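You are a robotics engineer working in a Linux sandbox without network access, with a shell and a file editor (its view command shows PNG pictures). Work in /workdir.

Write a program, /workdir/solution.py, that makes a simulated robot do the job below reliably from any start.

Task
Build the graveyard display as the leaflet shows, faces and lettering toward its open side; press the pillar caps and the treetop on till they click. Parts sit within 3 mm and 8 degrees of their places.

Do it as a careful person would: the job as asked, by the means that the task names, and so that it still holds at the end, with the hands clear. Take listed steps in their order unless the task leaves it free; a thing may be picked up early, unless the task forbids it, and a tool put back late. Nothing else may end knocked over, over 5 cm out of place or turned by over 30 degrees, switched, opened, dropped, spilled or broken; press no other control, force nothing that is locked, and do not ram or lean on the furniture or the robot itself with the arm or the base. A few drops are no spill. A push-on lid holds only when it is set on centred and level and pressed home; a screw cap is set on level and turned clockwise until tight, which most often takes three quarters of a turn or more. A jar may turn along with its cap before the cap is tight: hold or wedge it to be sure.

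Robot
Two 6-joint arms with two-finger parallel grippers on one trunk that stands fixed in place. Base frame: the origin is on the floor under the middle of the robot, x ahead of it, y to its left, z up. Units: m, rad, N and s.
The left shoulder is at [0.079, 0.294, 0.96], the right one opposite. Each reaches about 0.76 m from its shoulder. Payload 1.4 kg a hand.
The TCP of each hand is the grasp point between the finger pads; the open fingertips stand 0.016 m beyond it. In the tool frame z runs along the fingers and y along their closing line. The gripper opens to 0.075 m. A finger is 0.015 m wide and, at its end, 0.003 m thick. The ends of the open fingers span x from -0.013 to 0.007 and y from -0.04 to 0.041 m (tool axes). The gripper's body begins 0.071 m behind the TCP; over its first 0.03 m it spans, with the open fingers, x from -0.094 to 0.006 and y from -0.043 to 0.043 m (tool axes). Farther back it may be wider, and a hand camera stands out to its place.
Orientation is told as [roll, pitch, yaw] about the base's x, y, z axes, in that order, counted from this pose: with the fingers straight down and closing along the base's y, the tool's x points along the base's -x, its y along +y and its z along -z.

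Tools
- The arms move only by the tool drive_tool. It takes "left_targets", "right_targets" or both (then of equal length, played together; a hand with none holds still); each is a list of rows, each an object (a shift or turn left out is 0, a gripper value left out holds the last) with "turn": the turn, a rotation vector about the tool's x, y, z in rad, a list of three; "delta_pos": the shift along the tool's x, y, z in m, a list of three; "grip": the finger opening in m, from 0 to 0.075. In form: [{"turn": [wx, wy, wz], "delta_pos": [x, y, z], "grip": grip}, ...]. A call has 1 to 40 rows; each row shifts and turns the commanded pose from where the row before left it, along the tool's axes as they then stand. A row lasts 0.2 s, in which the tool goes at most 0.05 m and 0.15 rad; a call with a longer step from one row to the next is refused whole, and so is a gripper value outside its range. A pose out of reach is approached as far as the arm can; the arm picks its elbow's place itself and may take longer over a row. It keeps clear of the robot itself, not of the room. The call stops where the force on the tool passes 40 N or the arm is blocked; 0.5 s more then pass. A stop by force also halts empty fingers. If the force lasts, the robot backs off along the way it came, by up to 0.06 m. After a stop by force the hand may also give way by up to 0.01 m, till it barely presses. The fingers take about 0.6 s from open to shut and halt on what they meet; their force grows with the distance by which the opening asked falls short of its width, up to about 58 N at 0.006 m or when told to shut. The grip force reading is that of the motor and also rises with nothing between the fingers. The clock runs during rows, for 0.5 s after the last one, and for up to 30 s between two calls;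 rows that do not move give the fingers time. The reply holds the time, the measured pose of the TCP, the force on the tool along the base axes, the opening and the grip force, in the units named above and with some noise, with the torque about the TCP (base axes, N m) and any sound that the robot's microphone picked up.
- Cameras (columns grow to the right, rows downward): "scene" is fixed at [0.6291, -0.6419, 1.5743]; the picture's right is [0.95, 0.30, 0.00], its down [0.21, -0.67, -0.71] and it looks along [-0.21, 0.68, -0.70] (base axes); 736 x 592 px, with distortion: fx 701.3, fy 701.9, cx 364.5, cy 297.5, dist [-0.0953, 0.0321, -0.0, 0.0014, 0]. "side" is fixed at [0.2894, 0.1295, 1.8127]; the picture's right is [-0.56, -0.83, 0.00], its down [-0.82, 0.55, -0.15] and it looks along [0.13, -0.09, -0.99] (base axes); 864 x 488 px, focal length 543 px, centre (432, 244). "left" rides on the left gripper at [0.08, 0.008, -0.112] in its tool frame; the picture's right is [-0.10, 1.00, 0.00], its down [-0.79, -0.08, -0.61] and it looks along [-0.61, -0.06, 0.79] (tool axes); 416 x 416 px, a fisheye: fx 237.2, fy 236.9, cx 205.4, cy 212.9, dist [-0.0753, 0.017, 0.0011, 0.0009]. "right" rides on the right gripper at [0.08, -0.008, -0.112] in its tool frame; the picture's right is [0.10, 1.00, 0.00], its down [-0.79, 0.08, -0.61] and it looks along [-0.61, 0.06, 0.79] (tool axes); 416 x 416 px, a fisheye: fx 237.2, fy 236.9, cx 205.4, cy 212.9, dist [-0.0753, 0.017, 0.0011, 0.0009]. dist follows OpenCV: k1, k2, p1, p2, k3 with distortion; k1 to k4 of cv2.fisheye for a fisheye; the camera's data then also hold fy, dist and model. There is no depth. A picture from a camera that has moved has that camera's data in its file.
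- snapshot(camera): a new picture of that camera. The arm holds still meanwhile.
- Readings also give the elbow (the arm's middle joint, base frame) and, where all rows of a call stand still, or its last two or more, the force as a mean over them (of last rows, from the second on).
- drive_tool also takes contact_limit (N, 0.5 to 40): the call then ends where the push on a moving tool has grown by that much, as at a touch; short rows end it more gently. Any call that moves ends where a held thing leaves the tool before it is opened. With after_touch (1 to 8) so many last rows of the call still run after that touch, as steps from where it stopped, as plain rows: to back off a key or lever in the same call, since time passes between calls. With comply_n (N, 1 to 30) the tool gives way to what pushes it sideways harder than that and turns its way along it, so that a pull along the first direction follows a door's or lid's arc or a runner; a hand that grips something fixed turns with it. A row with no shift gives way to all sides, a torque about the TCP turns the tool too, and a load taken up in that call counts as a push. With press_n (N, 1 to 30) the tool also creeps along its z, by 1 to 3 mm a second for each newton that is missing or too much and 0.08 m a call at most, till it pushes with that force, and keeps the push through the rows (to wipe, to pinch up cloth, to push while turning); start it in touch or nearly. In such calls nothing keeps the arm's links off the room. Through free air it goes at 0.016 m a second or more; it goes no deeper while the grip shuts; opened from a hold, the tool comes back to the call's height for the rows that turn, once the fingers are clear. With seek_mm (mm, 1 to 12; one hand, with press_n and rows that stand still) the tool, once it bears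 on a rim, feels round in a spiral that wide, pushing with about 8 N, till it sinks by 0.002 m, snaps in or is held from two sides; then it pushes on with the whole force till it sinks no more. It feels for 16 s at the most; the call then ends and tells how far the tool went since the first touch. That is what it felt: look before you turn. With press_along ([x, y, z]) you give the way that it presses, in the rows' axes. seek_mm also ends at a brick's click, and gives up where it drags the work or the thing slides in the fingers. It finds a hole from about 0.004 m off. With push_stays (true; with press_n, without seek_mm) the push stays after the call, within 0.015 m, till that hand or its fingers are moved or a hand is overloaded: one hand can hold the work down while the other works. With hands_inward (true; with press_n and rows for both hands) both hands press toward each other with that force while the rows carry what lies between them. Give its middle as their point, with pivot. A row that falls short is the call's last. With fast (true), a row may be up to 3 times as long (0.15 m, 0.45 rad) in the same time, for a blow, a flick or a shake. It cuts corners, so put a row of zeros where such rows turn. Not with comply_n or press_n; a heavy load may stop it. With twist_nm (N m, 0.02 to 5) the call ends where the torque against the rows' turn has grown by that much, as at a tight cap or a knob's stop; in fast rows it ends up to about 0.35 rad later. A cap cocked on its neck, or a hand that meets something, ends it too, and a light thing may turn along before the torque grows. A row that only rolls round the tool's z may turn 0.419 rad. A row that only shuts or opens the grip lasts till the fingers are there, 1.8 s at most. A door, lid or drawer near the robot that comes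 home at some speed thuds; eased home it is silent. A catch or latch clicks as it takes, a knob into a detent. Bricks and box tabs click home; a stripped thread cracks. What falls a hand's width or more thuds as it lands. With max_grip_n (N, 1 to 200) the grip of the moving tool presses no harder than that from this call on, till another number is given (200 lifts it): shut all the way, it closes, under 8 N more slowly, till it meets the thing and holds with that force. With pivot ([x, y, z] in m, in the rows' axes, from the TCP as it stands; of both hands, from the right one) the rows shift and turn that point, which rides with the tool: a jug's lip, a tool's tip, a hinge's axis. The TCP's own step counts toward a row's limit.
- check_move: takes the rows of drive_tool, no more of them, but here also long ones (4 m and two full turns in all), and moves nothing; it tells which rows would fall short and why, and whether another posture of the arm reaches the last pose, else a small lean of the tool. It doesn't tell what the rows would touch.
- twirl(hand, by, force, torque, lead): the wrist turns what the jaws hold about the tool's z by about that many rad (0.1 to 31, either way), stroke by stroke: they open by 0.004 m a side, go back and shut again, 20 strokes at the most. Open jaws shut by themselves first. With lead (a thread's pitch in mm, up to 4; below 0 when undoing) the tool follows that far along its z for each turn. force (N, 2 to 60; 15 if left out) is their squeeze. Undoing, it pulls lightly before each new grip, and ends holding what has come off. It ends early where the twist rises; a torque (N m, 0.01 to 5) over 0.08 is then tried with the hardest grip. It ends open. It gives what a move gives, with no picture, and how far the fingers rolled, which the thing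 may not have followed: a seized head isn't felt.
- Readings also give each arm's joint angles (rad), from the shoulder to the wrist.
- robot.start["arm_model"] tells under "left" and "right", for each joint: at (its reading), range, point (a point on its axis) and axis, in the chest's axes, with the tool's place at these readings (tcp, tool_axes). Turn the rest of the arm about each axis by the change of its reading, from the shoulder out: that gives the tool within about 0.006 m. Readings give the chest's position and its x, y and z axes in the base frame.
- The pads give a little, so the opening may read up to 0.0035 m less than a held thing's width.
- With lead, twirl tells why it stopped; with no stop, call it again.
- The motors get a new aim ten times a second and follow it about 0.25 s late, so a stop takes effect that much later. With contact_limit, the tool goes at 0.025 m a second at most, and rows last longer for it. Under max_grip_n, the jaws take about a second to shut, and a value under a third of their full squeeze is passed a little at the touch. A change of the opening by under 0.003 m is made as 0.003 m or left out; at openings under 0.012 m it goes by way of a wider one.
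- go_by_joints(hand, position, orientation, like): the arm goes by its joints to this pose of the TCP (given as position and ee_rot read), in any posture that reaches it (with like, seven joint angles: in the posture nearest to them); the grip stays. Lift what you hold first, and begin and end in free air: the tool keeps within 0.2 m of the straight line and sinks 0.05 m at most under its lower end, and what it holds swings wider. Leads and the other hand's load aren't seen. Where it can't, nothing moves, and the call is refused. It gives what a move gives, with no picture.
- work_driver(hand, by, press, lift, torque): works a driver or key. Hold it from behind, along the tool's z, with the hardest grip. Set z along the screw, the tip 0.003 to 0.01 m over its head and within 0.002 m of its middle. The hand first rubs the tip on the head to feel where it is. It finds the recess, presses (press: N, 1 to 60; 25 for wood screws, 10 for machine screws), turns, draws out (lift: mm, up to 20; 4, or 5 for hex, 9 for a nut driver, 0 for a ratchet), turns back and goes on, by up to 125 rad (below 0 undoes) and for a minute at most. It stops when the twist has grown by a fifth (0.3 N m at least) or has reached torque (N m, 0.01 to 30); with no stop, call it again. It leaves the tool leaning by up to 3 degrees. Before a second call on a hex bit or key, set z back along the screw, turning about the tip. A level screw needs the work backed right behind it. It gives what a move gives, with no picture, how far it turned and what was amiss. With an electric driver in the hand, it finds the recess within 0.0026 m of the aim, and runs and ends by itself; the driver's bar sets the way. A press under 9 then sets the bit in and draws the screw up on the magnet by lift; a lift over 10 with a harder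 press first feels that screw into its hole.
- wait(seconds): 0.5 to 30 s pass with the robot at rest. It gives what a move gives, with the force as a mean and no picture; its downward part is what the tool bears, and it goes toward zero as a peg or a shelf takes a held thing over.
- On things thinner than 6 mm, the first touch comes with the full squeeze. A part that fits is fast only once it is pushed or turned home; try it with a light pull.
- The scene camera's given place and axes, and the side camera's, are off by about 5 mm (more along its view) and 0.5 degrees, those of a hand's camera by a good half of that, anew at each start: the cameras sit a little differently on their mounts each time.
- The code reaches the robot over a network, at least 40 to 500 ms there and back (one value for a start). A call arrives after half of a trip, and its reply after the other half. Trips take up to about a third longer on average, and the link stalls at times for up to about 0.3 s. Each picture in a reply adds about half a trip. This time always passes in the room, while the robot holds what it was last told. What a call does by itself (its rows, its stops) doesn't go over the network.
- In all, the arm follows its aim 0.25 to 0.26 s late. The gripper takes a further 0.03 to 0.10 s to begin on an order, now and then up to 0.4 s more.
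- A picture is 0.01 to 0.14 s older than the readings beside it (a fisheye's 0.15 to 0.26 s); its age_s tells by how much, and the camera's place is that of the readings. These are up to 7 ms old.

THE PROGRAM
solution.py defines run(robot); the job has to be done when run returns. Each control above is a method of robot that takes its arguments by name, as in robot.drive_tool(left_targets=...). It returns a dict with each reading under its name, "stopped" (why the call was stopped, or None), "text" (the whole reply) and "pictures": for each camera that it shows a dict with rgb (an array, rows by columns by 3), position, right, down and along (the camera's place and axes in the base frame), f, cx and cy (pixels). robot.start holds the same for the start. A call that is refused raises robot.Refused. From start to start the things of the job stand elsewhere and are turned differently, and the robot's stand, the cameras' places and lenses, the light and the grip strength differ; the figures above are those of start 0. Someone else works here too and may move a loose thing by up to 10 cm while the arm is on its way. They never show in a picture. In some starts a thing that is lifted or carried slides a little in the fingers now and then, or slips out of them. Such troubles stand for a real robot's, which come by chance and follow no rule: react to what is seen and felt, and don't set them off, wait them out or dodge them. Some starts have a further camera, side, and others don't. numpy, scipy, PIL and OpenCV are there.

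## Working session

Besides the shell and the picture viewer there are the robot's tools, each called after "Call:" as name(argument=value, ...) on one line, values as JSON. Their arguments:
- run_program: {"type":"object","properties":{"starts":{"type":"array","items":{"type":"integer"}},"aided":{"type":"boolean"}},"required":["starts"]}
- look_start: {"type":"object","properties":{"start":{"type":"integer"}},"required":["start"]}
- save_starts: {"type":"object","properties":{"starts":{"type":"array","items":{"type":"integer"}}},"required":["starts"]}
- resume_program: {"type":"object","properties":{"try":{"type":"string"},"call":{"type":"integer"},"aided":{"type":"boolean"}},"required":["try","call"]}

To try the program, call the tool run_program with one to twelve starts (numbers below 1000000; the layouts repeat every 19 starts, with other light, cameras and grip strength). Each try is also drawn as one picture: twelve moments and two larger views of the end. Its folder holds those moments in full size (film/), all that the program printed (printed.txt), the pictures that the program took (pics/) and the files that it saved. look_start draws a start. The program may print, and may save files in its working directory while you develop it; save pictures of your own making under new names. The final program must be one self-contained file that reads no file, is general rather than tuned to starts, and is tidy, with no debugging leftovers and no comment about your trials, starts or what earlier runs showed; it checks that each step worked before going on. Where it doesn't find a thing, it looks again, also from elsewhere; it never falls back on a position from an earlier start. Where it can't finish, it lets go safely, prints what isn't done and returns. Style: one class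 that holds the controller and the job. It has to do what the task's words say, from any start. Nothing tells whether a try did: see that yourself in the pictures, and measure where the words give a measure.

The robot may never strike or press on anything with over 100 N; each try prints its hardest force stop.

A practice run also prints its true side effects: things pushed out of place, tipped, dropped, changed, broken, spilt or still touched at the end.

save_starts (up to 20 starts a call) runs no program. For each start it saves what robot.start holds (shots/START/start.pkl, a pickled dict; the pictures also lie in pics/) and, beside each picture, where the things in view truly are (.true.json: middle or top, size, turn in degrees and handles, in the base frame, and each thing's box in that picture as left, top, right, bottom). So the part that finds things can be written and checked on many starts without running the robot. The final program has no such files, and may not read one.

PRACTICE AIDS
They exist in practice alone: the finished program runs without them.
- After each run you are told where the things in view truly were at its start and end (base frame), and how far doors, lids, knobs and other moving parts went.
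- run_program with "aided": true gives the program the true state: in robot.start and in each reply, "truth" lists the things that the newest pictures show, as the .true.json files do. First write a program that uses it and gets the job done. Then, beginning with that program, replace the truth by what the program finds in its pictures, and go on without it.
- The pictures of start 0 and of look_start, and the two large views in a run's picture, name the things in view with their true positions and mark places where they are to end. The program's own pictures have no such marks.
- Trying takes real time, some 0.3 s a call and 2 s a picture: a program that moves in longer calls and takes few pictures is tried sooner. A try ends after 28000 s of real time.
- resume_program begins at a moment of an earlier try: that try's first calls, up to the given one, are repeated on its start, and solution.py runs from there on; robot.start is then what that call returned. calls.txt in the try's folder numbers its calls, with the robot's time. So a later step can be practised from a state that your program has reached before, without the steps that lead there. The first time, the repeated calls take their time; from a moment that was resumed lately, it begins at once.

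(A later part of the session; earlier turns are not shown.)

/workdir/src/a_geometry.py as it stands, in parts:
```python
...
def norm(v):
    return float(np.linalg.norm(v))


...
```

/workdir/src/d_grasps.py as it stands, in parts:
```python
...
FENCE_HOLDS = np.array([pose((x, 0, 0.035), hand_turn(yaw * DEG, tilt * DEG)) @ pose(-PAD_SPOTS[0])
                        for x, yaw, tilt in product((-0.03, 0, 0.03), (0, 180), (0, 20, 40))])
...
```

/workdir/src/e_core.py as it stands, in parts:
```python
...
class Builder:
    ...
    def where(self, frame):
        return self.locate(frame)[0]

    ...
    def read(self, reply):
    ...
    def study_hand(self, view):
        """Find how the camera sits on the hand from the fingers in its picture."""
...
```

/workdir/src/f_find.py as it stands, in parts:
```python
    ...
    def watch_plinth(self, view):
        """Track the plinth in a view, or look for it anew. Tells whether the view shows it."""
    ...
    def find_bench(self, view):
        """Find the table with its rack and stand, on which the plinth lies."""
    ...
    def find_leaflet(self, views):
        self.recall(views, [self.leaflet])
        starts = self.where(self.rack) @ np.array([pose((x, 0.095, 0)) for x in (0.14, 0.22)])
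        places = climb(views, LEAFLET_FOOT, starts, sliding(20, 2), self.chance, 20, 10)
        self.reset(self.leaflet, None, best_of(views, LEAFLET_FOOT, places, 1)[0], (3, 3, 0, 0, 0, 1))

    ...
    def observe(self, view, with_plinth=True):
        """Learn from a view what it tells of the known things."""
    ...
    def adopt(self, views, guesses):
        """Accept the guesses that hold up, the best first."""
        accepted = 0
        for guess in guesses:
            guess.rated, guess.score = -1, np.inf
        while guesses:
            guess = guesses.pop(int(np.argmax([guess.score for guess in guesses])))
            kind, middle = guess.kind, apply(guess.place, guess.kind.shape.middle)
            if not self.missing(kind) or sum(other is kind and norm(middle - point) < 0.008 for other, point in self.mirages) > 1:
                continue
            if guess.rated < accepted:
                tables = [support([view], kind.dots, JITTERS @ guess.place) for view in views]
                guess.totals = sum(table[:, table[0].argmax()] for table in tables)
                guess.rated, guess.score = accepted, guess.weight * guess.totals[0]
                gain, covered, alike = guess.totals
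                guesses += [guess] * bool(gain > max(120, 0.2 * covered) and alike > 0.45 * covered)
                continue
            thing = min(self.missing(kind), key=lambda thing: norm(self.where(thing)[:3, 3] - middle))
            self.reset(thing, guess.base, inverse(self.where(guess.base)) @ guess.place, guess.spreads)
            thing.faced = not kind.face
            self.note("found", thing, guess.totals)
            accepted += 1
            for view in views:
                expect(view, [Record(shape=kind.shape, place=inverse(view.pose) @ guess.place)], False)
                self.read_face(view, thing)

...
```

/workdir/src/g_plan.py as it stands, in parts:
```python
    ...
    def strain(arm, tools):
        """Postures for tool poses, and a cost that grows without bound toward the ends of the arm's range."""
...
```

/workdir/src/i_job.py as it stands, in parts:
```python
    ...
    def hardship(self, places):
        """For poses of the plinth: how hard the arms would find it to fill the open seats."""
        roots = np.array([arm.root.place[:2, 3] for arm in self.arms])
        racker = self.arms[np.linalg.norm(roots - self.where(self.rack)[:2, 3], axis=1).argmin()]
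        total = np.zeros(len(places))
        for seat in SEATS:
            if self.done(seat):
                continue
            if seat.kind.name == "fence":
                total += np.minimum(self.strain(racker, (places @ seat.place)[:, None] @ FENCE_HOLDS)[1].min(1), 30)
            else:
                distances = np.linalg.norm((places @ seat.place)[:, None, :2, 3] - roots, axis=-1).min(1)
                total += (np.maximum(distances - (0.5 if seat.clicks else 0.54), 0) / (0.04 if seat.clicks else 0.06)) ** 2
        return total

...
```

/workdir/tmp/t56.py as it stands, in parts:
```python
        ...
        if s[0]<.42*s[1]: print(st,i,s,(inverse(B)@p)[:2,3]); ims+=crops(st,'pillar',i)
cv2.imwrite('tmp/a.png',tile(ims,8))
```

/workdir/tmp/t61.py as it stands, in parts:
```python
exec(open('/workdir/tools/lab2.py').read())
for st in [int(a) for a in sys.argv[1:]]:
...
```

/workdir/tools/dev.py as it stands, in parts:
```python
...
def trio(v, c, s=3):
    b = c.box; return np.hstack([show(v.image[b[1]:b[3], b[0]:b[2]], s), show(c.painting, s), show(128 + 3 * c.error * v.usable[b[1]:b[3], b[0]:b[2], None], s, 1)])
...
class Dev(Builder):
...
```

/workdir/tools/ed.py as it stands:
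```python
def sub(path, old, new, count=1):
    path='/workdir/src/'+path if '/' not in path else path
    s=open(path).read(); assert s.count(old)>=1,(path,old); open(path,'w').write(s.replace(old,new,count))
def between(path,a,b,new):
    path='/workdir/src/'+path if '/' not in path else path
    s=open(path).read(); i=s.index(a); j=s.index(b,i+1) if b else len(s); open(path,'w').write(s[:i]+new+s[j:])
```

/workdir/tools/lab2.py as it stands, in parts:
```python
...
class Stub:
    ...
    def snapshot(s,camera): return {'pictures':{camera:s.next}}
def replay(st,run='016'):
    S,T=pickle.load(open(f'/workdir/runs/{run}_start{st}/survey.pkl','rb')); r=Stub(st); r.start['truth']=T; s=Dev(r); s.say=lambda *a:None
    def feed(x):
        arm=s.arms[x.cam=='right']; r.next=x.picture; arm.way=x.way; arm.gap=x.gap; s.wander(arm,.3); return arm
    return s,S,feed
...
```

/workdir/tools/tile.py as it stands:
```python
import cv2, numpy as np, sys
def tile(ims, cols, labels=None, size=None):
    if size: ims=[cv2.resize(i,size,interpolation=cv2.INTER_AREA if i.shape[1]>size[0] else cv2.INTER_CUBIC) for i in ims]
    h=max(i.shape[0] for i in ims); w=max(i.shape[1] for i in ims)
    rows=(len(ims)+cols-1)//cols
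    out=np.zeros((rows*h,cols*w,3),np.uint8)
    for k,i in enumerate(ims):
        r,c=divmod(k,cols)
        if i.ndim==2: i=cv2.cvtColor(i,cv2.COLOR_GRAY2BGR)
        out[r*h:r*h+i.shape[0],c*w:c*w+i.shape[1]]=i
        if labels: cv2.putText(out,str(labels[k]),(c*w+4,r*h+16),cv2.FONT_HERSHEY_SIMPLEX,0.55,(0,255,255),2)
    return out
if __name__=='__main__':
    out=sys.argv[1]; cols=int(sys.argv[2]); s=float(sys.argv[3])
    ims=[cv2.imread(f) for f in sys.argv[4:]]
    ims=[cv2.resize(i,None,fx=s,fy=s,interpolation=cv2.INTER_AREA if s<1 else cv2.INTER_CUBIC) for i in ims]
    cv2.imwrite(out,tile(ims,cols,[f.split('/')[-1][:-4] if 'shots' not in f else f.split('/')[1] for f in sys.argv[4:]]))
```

```bash
cd /workdir && cat > tmp/t62.py <<'E'
exec(open('/workdir/tools/lab2.py').read())
st=0
s,S,feed=replay(st); s.say=print; s.pics=False; views=[]; I=[]
def note(what,*a):
    if what=='track' and a[1].kind.name in('rack',) and a[2]:
        b=a[2].copy.box; I.append(trio(a[0],a[2].copy,min(3,400/max(b[2]-b[0],b[3]-b[1]))))
    Dev.note(s,what,*a)
s.note=note
arm=s.arms[0]
X_=[x for x in S if x.cam==arm.name]
x=[x for x in X_ if x.tag=='high'][-1]; feed(x); v=s.snapshot(arm); s.study_hand(v); s.watch_plinth(v); s.find_bench(v); s.observe(v,False); s.find_leaflet([v])
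for x in [x for x in X_ if x.tag=='low'][:6]: feed(x); s.observe(s.snapshot(arm))
cv2.imwrite('tmp/a.png',tile(I[:4],1))
E
python tmp/t62.py | cut -c1-120
```

```text
  plinth q0.13 s2.8 b0.89 
  bench [604.4 261.4 740.0] -89.61 8475.86 32927.87
FOUND fence [604.4 261.4 744.0] up [0.0 0.0 1.0] yaw -90 [179.8 545.6 464.7] err[-2.0 -3.7 0.0]
  rack q0.88 s1.0 b0.11 
  plinth q0.10 s1.1 b0.93 
FOUND fence [641.7 265.7 744.0] up [0.0 0.0 1.0] yaw -90 [544.4 898.8 836.1] err[-1.4 1.0 0.0]
FOUND fence [565.3 265.3 744.0] up [0.0 0.0 1.0] yaw -90 [242.9 1146.9 1072.4] err[-1.8 0.7 0.0]
  rack q0.37 s0.7 b0.17 
FOUND trunk [610.5 -188.8 744.0] up [0.0 0.0 1.0] yaw -90 [219.9 256.7 252.0] err[2.2 -3.3 -0.5]
FOUND cross [610.2 -134.5 744.0] up [0.0 0.0 1.0] yaw -90 [166.9 369.0 268.4] err[1.9 -3.0 -0.2]
  stand q0.17 s0.8 b0.51 
  plinth q0.13 s0.3 b0.88 
  rack q0.57 s1.2 b0.15 
  plinth q0.11 s1.1 b0.89 
  rack q0.28 s1.0 b0.22 
  rack q0.32 s1.5 b0.16 
  plinth q0.27 s1.1 b0.77 
  rack q0.33 s0.9 b0.23 
  plinth q0.12 s1.2 b0.88 
  rack q0.27 s0.5 b0.21 
  stand q0.21 s1.3 b0.48 
```

View /workdir/tmp/a.png

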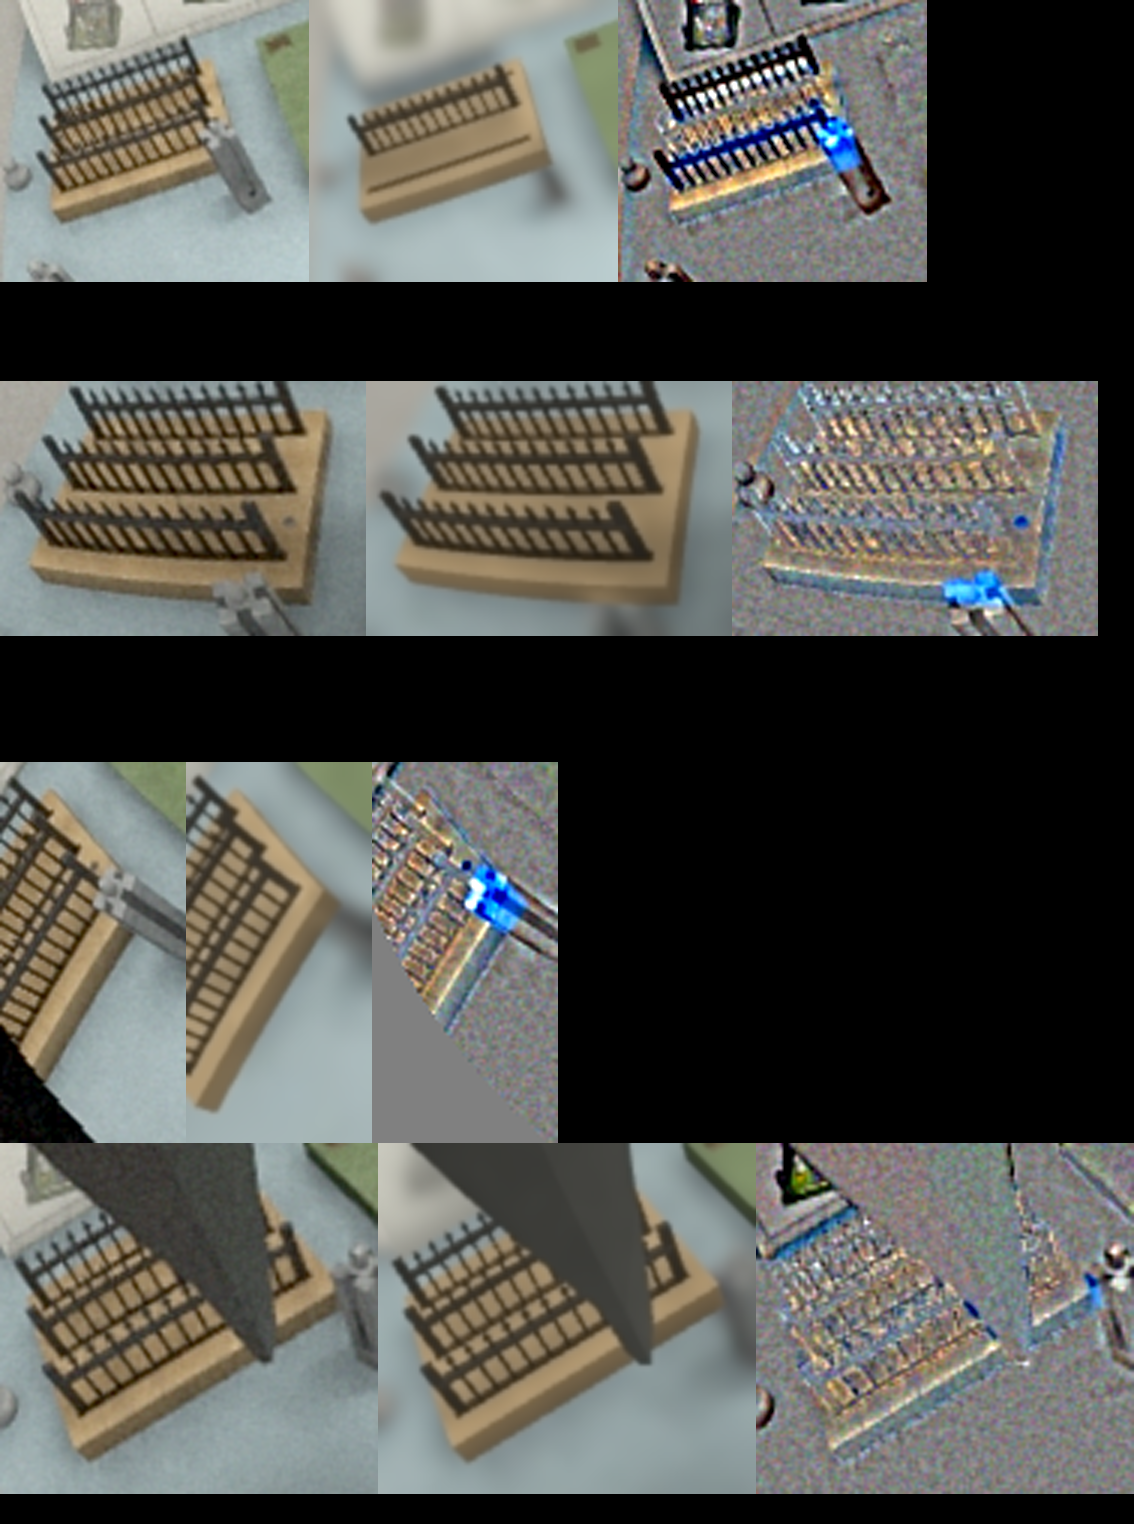

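```bash
cd /workdir && PYTHONPATH=tools python - <<'E'
from ed import *
sub('f_find.py','''                guesses += [guess] * bool(gain > max(120, 0.2 * covered) and alike > 0.45 * covered)''','''                needed = max(120, 0.2 * covered) if guess.base in (None, self.plinth) else 150 - min(covered, 130)
                guesses += [guess] * bool(gain > needed and alike > 0.45 * covered)''')
sub('i_job.py','''        racker = self.arms[np.linalg.norm(roots - self.where(self.rack)[:2, 3], axis=1).argmin()]
''','''        fetching = (np.maximum(np.linalg.norm(roots - self.where(self.rack)[:2, 3], axis=1) - 0.56, 0) / 0.05) ** 2
''')
sub('i_job.py','''                total += np.minimum(self.strain(racker, (places @ seat.place)[:, None] @ FENCE_HOLDS)[1].min(1), 30)
''','''                strains = [self.strain(arm, (places @ seat.place)[:, None] @ FENCE_HOLDS)[1].min(1) for arm in self.arms]
                total += np.minimum(np.min(strains + (fetching - fetching.min())[:, None], 0), 30)
''')
E
(python tmp/t61.py 5 7 13 15 > tmp/o1.txt 2>&1 &  python tmp/t61.py 1 9 2 > tmp/o2.txt 2>&1; wait); cat tmp/o1.txt tmp/o2.txt | cut -c1-130 | sed 's/up \[0.0 0.0 1.0\]//' | grep -v '^FOUND [a-z ]*\[[-0-9. ]*\]  yaw' | grep -v 'vantage\|^[0-9.]*$\|plinth q\|treetop \['
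```

```text
5 left True [0.58 0.02] -84.17359243770709 [(array([0.59, 0.02]), np.float64(-84.0))] 0.5
  bench [585.7 205.8 740.0] -89.62 8887.01 33072.65
  rack q0.37 s0.8 b0.16 
leaflet [225.84 102.52   0.     0.     0.     4.62] 1.1
5 right True [0.58 0.02] -83.99115515061935 [(array([0.59, 0.02]), np.float64(-84.0))] 2.7
  rack q0.36 s1.6 b0.10 
  stand q0.14 s1.1 b0.45 
leaflet [224.38 107.64   0.     0.     0.     0.46] 3.0
['doll'] 7.9
DRAG [-146.5 -15.7 0.0] 77.25 4.89 ['orange pumpkin', 'pillar', 'cap', 'cap']
7 left True [0.62 0.01] -39.24705233249628 [(array([0.61, 0.  ]), np.float64(-40.0))] 0.5
  bench [499.9 146.7 740.0] -45.43 7388.89 30812.75
  rack q0.28 s2.0 b0.38 
leaflet [157.8  111.02   0.     0.     0.    -2.06] 1.0
7 right True [ 0.61 -0.  ] -40.340027064360825 [(array([0.61, 0.  ]), np.float64(-40.0))] 2.6
  rack q0.32 s0.9 b0.14 
leaflet [181.48 114.02   0.     0.     0.    -4.56] 2.9
[] 8.0
DRAG [-117.5 -93.5 0.0] 76.75 10.46 ['mound', 'pillar', 'cap']
13 left True [0.38 0.07] -85.03699171256342 [(array([0.38, 0.06]), np.float64(-86.0))] 0.5
  bench [455.1 261.8 740.0] -90.28 10024.51 40121.17
  rack q0.26 s1.7 b0.34 
  stand q0.18 s1.6 b0.54 
leaflet [207.93 105.07   0.     0.     0.     0.1 ] 1.1
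13 right True [0.38 0.07] -86.01786385651039 [(array([0.38, 0.06]), np.float64(-86.0))] 2.8
  rack q0.38 s1.6 b0.23 
  stand q0.14 s2.5 b0.60 
leaflet [221.02 106.15   0.     0.     0.     0.28] 3.1
[] 8.2
15 left True [ 0.6  -0.01] 83.63785090525143 [(array([ 0.6 , -0.02]), np.float64(82.0))] 0.6
  bench [636.3 170.8 740.0] -88.18 5985.43 24515.60
  rack q0.62 s1.9 b0.17 
leaflet [174.5   77.21   0.     0.     0.     3.01] 1.2
15 right True [ 0.6  -0.01] 82.84057574813671 [(array([ 0.6 , -0.02]), np.float64(82.0))] 2.9
  rack q0.49 s1.5 b0.09 
leaflet [154.92  89.35   0.     0.     0.    -1.22] 3.2
['doll'] 8.9
DRAG [-123.9 26.3 0.0] 54.36 6.64 ['orange pumpkin', 'pillar']
1 left True [0.46 0.02] -92.92746684853059 [(array([0.46, 0.02]), np.float64(-91.0))] 0.6
  bench [520.6 189.5 740.0] -93.15 11196.03 41479.17
  rack q0.44 s1.7 b0.25 
leaflet [196.7  108.4    0.     0.     0.    -0.51] 1.1
1 right True [0.46 0.01] -92.15122139065696 [(array([0.46, 0.02]), np.float64(-91.0))] 2.8
  rack q0.36 s1.4 b0.21 
  stand q0.13 s1.9 b0.56 
leaflet [188.34 108.9    0.     0.     0.    -0.12] 3.2
FOUND yellow pumpkin [631.0 -283.9 757.7] up [0.7 0.0 -0.7] yaw -164 [214.5 390.1 259.9] err[-3.8 -2.4 -2.7]
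[] 8.2
9 left True [ 0.61 -0.01] -87.30073739048755 [(array([0.61, 0.  ]), np.float64(-85.0))] 0.5
  bench [648.4 186.4 740.0] -93.18 6661.76 26514.27
  rack q0.51 s1.4 b0.18 
leaflet [207.67  98.64   0.     0.     0.     1.71] 1.0
9 right True [ 0.61 -0.01] -85.60175868298317 [(array([0.61, 0.  ]), np.float64(-85.0))] 2.6
  rack q0.39 s1.7 b0.12 
leaflet [202.   105.1    0.     0.     0.     0.17] 2.9
['treetop'] 7.6
DRAG [-132.7 33.1 0.0] 125.24 8.84 ['yellow pumpkin', 'headstone', 'ghost', 'cap']
2 left True [0.49 0.12] -90.07738703700497 [(array([0.5 , 0.12]), np.float64(-92.0))] 0.5
  bench [487.6 311.5 740.0] -89.24 10780.15 42101.84
  rack q0.35 s0.9 b0.19 
  stand q0.17 s0.9 b0.50 
leaflet [197.66 108.46   0.     0.     0.     0.32] 1.2
2 right True [0.49 0.12] -91.51869260788558 [(array([0.5 , 0.12]), np.float64(-92.0))] 2.8
  rack q0.37 s1.7 b0.12 
  stand q0.13 s3.3 b0.54 
leaflet [180.45 107.78   0.     0.     0.    -0.41] 3.1
FOUND headstone [553.7 15.9 745.1] up [0.0 1.0 0.0] yaw -18 [1788.3 3317.8 2543.7] err[0.5 -1.4 0.0]
[] 8.3
```

```bash
cd /workdir && ls src tools && wc -l src/*.py && cat tools/mk.sh && cat tools/dev.py && cat tmp/main.py && cat tmp/e20.py
```

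```text
src:
a_geometry.py
b_shapes.py
b_things.py
c_vision.py
c_vision2.py
d_arms.py
d_grasps.py
e_core.py
f_find.py
g_plan.py
h_handle.py
i_job.py

tools:
base.py
brief.py
dev.py
ed.py
lab.py
lab2.py
last.py
mk.sh
mont.py
refine.py
tile.py
   105 src/a_geometry.py
   121 src/b_shapes.py
   224 src/b_things.py
   275 src/c_vision.py
   162 src/c_vision2.py
    98 src/d_arms.py
   127 src/d_grasps.py
   362 src/e_core.py
   295 src/f_find.py
   216 src/g_plan.py
   310 src/h_handle.py
   214 src/i_job.py
  2509 total
#!/bin/bash
cd /workdir; (echo "import os; os.environ['OPENBLAS_NUM_THREADS']='1'"; cat src/[a-y]_*.py tools/dev.py $1) > /workdir/solution.py; python -m pyflakes solution.py 2>/dev/null | grep -i undefined; python -c "import ast;ast.parse(open('/workdir/solution.py').read())"


# ======================= dev harness
import pickle, os, time, resource
np.set_printoptions(precision=2, suppress=True, linewidth=200)
D6 = np.array([1e3] * 3 + [1 / DEG] * 3)
def extra(r): return [l for l in r['text'].split('\n') if not (l.startswith(('left_', 'right_', 'chest', 't:', 'drive_tool t', 'wait t', 'go_by_joints t', 'stops so far')) or 'joints allow' in l)]
def show(im, s=4, g=0.7):
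    im = (255 * (np.clip(im, 0, 255) / 255.) ** g).astype(np.uint8)[::-1, ::-1, ::-1]
    return cv2.resize(im, None, fx=s, fy=s, interpolation=cv2.INTER_CUBIC if s >= 1 else cv2.INTER_AREA)
def trio(v, c, s=3):
    b = c.box; return np.hstack([show(v.image[b[1]:b[3], b[0]:b[2]], s), show(c.painting, s), show(128 + 3 * c.error * v.usable[b[1]:b[3], b[0]:b[2], None], s, 1)])
class Tap:
    def __init__(s, robot): s.r = robot; s.start = robot.start; s.Refused = robot.Refused; s.n = 0; s.truth = robot.start.get('truth'); s.t = 0; s.pic = None
    def __getattr__(s, name):
        f = getattr(s.r, name)
        def g(**k):
            r = f(**k); s.n += 1; s.t = r.get('t', s.t)
            if r.get('truth'): s.truth = r['truth']
            if name == 'snapshot': s.pic = r['pictures'][k['camera']]
            return r
        return g
NAMES = {'plinth': 'plinth', 'yellow': 'yellow pumpkin', 'orange': 'orange pumpkin', 'mound': 'mound', 'cross': 'cross', 'headstone': 'headstone', 'doll': 'doll', 'ghost': 'ghost', 'trunk': 'trunk', 'pillar': 'pillar', 'fence': 'fence'}
def truths(T):
    T = T['things'] if isinstance(T, dict) else T
    return [([v for k, v in NAMES.items() if k in t['name']][0], pose([*t['centre'][:2], t['centre'][2] - t['size'][2] / 2], rot_z(t['yaw'] * DEG))) for t in T]
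MIDS = {'yellow pumpkin': (0, 0, .012), 'orange pumpkin': (0, 0, .0145), 'doll': (0, -.0025, .0225), 'ghost': (0, 0, .0195)}
def f1(a): return '[' + ' '.join('%.1f' % x for x in np.ravel(a)) + ']'
class Dev(Builder):
    pics = True
    def __init__(s, robot): Builder.__init__(s, Tap(robot))
    def put(s, k, T, sp): t = [t for t in s.all(k) if t.lost][0]; s.reset(t, None, T, sp); t.faced = True; return t
    def from_truth(s):
        for k, T in truths(s.robot.truth):
            T[2, 3] = TABLE + (.004 if k in ('fence', 'cross', 'trunk') else 0)
            if k == 'doll': T = T @ pose((0, .0025, 0))
            s.put(k, T, [2, 2, .1, .06, .06, 1] if k != 'plinth' else [1, 1, .01, .01, .01, .6])
        f = s.all('fence'); P = np.mean([t.place for t in f], 0); P = pose([*P[:2, 3], TABLE], f[0].place[:3, :3] @ rot_z(np.pi * (f[0].place[1, 0] > 0))); s.put('rack', P, [2, 2, .1, .06, .06, 1])
        s.put('stand', P @ pose((.3885, .003, 0)), [2, 2, .1, .06, .06, 1]); s.put('leaflet', P @ pose((.19, .105, 0)), [1] * 6)
    def all(s, k): return [t for t in s.things if t.kind.name == k]
    def say(s, *a): print(s.robot.n, *a)
    def bearing(s, arm, p): d = np.asarray(p)[:2] - arm_root(arm.side)[:2, 3]; return np.arctan2(d[1], d[0])
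    def park0(s, arm): s.swing(arm, pose([.28, .45 * arm.side, .98], hand_turn(0, .26))); arm.parked = True
    def note(s, what, *a):
        if what == 'track':
            v, t, f = a
            s.say(' ', t.kind.name, f'q{f.misfit:.2f} s{f.surprise:.1f} b{f.backing:.2f}' if f else 'none', s.err(t), *(['held', f1(t.place[:3, 3] * 1e3)] if t is v.arm.held else []))
            if f and s.pics: b = f.copy.box; cv2.imwrite(f'{s.robot.n:03d}_{t.kind.name.split()[0]}.png', trio(v, f.copy, min(3, 300 / max(b[2] - b[0], b[3] - b[1]))))
        elif what == 'reply':
            e = extra(a[0])
            if e or a[0]['stopped']: s.say('  !', a[0]['stopped'], e)
        elif what == 'gap': s.say('GAP', a[0].kind.name, f1(s.where(a[0])[:3, 3] * 1e3), f'{a[1]:.0f}/{a[2]:.0f}')
        elif what == 'landed': s.say('  landed', f1(a[0] * D6), f1(a[1].force))
        elif what == 'grip': s.say(f'  grip {a[0].gap*1e3:.1f} of {a[1].width*1e3:.1f}, {a[0].squeeze} N')
        elif what in ('try', 'down', 'hover'): s.say(' ', what, f1(a[0] * 1e3 - [0, 0, a[2].depth * 1e3 * (what != 'down')]), 'aside', f1(a[1][:2] * 1e3), 'F', a[3].force[2])
        elif what == 'placed':
            d = difference(s.relate(s.plinth, a[0])[0], a[1].place) * D6; d[5] = wrap(d[5], 360 / a[0].kind.turns); s.say('PLACED', a[1].name, f1(d), *a[2:])
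        elif what == 'found': s.say('FOUND', a[0].kind.name, f1(s.where(a[0])[:3, 3] * 1e3), 'up', f1(s.where(a[0])[2, :3]), 'yaw %.0f' % (yaw_of(s.where(a[0])) / DEG), f1(a[1]), s.err(a[0]))
        elif what == 'plan':
            t, name, m = a
            s.say(f'PLAN t{s.robot.t:.0f} cpu{time.process_time():.0f}', name, f1(s.where(t)[:2, 3] * 1e3), *([m.arm.name, f'cost {m.cost:.1f} to {m.seat.name if m.seat else f1(m.goal[:2,3]*1e3)} tilts {np.arccos(-(s.where(t) @ m.grasp)[2,2])/DEG:.0f} {np.arccos(-m.tool[2,2])/DEG:.0f} w{m.width*1e3:.0f} z{apply(m.held,m.spot)[2]*1e3:.0f} lean {m.leaning}'] if m else ['NONE']))
        elif what == 'keep': s.keep(a[0])
        else: s.say(what.upper() if what in ('trouble', 'drag', 'faced', 'audit') else '  ' + what, *[f1(x) if isinstance(x, np.ndarray) else '%.2f' % x if isinstance(x, float) else x for x in a])
    def err(s, t):
        T = s.robot.truth; T = T['things'] if isinstance(T, dict) else T or []
        C = [np.array(x['centre']) for x in T if t.kind.name.split()[0] in x['name']]; P = [np.array(x['centre']) for x in T if 'plinth' in x['name']]
        if P: s.true_plinth = P[0]
        if not C or not hasattr(s, 'true_plinth') or t is s.plinth: return ''
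        c = apply(s.where(t), MIDS.get(t.kind.name, t.shape.middle)) - apply(s.where(s.plinth), [0, 0, .0135]) + s.true_plinth + [0, 0, .0005]
        return 'err' + f1((c - min(C, key=lambda x: norm(x - c))) * 1e3)
    def calibrate(s, arm):
        c = s.plinth.place[:3, 3]; a = s.bearing(arm, c); first = True
        for da, t, back, z, roll in ((0, 25, .22, .97, 0), (0, 20, .1, .93, 0), (45, 10, .06, .88, 10), (-45, 10, .06, .88, -10), (-20, 40, .12, .87, 15), (20, 35, .12, .88, -15), (0, 0, .06, .86, 0)):
            b = a + da * DEG; T = pose([c[0] - back * np.cos(b), c[1] - back * np.sin(b), z], hand_turn(b, t * DEG) @ rot_x(roll * DEG))
            q, spare = solve_arm(arm.side, inverse(arm.root.place) @ T)
            if spare < .015 or min((q - JOINT_LOW).min(), (JOINT_HIGH - q).min()) < .1: continue
            s.swing(arm, T, 3); v = s.snapshot(arm)
            if first: s.study_hand(v); first = False
            s.track(v, s.plinth, (30, 30, 0, 0, 0, 5))
        arm.parked = False
        s.say('flaws', arm.flaws[6:12] * 1e3, 'mount', difference(arm.camera.place, CAMERA_MOUNTS[arm.side]) * D6)
    def keep(s, tag):
        shared = {id(s.robot): ('robot', 0), **{id(k): ('kind', n) for n, k in KINDS.items()}, **{id(k.shape): ('shape', n) for n, k in KINDS.items()}, **{id(a.lens): ('lens', a.name) for a in s.arms}}
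        with open(f'state_{s.robot.n:04d}.pkl', 'wb') as f:
            P = pickle.Pickler(f); P.persistent_id = lambda o: shared.get(id(o)); P.dump((s.robot.n, s.__dict__))
def restored(cls, robot, path):
    s = cls.__new__(cls); U = pickle.Unpickler(open(path, 'rb')); run = os.path.dirname(path); tap = Tap(robot); L = {}
    def load(k):
        if k[0] == 'lens':
            if k[1] not in L: L[k[1]] = make_lens(pickle.load(open(run + '/lenses.pkl', 'rb'))[k[1]])
            return L[k[1]]
        return tap if k[0] == 'robot' else KINDS[k[1]] if k[0] == 'kind' else KINDS[k[1]].shape
    U.persistent_load = load; tap.n, d = U.load(); s.__dict__.update(d)
    if robot.start.get('t'): __import__('shutil').copy(run + '/lenses.pkl', 'lenses.pkl')
    return s
def begin(robot):
    pickle.dump({c: robot.start['pictures'][c] for c in ('left', 'right')}, open('lenses.pkl', 'wb')); return Dev(robot)
def run(robot):
    import traceback
    s=begin(robot); s.pics=False
    try: s.build()
    except Exception: print(traceback.format_exc())
    s.say('END t',s.robot.t,'cpu %.0f'%time.process_time(),'mem',resource.getrusage(0).ru_maxrss//1000)
    print('\n'*3000)
def run(robot):
    import traceback
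    s=begin(robot); s.pics=False
    try:
        s.survey(); s.keep('s'); s.say('lost',[t.kind.name for t in s.things if t.lost],'cpu %.0f'%time.process_time())
        for n in ('ghost','headstone'):
            t=s.all(n)[0]; s.inspect(t); s.say('truth yaw',[x['yaw'] for x in s.robot.start['truth'] if n in x['name']])
        s.keep('i'); s.better_place()
    except Exception: print(traceback.format_exc())
    s.say('END t',s.robot.t,'cpu %.0f'%time.process_time(),'mem',resource.getrusage(0).ru_maxrss//1000)
    print('\n'*3000)
```

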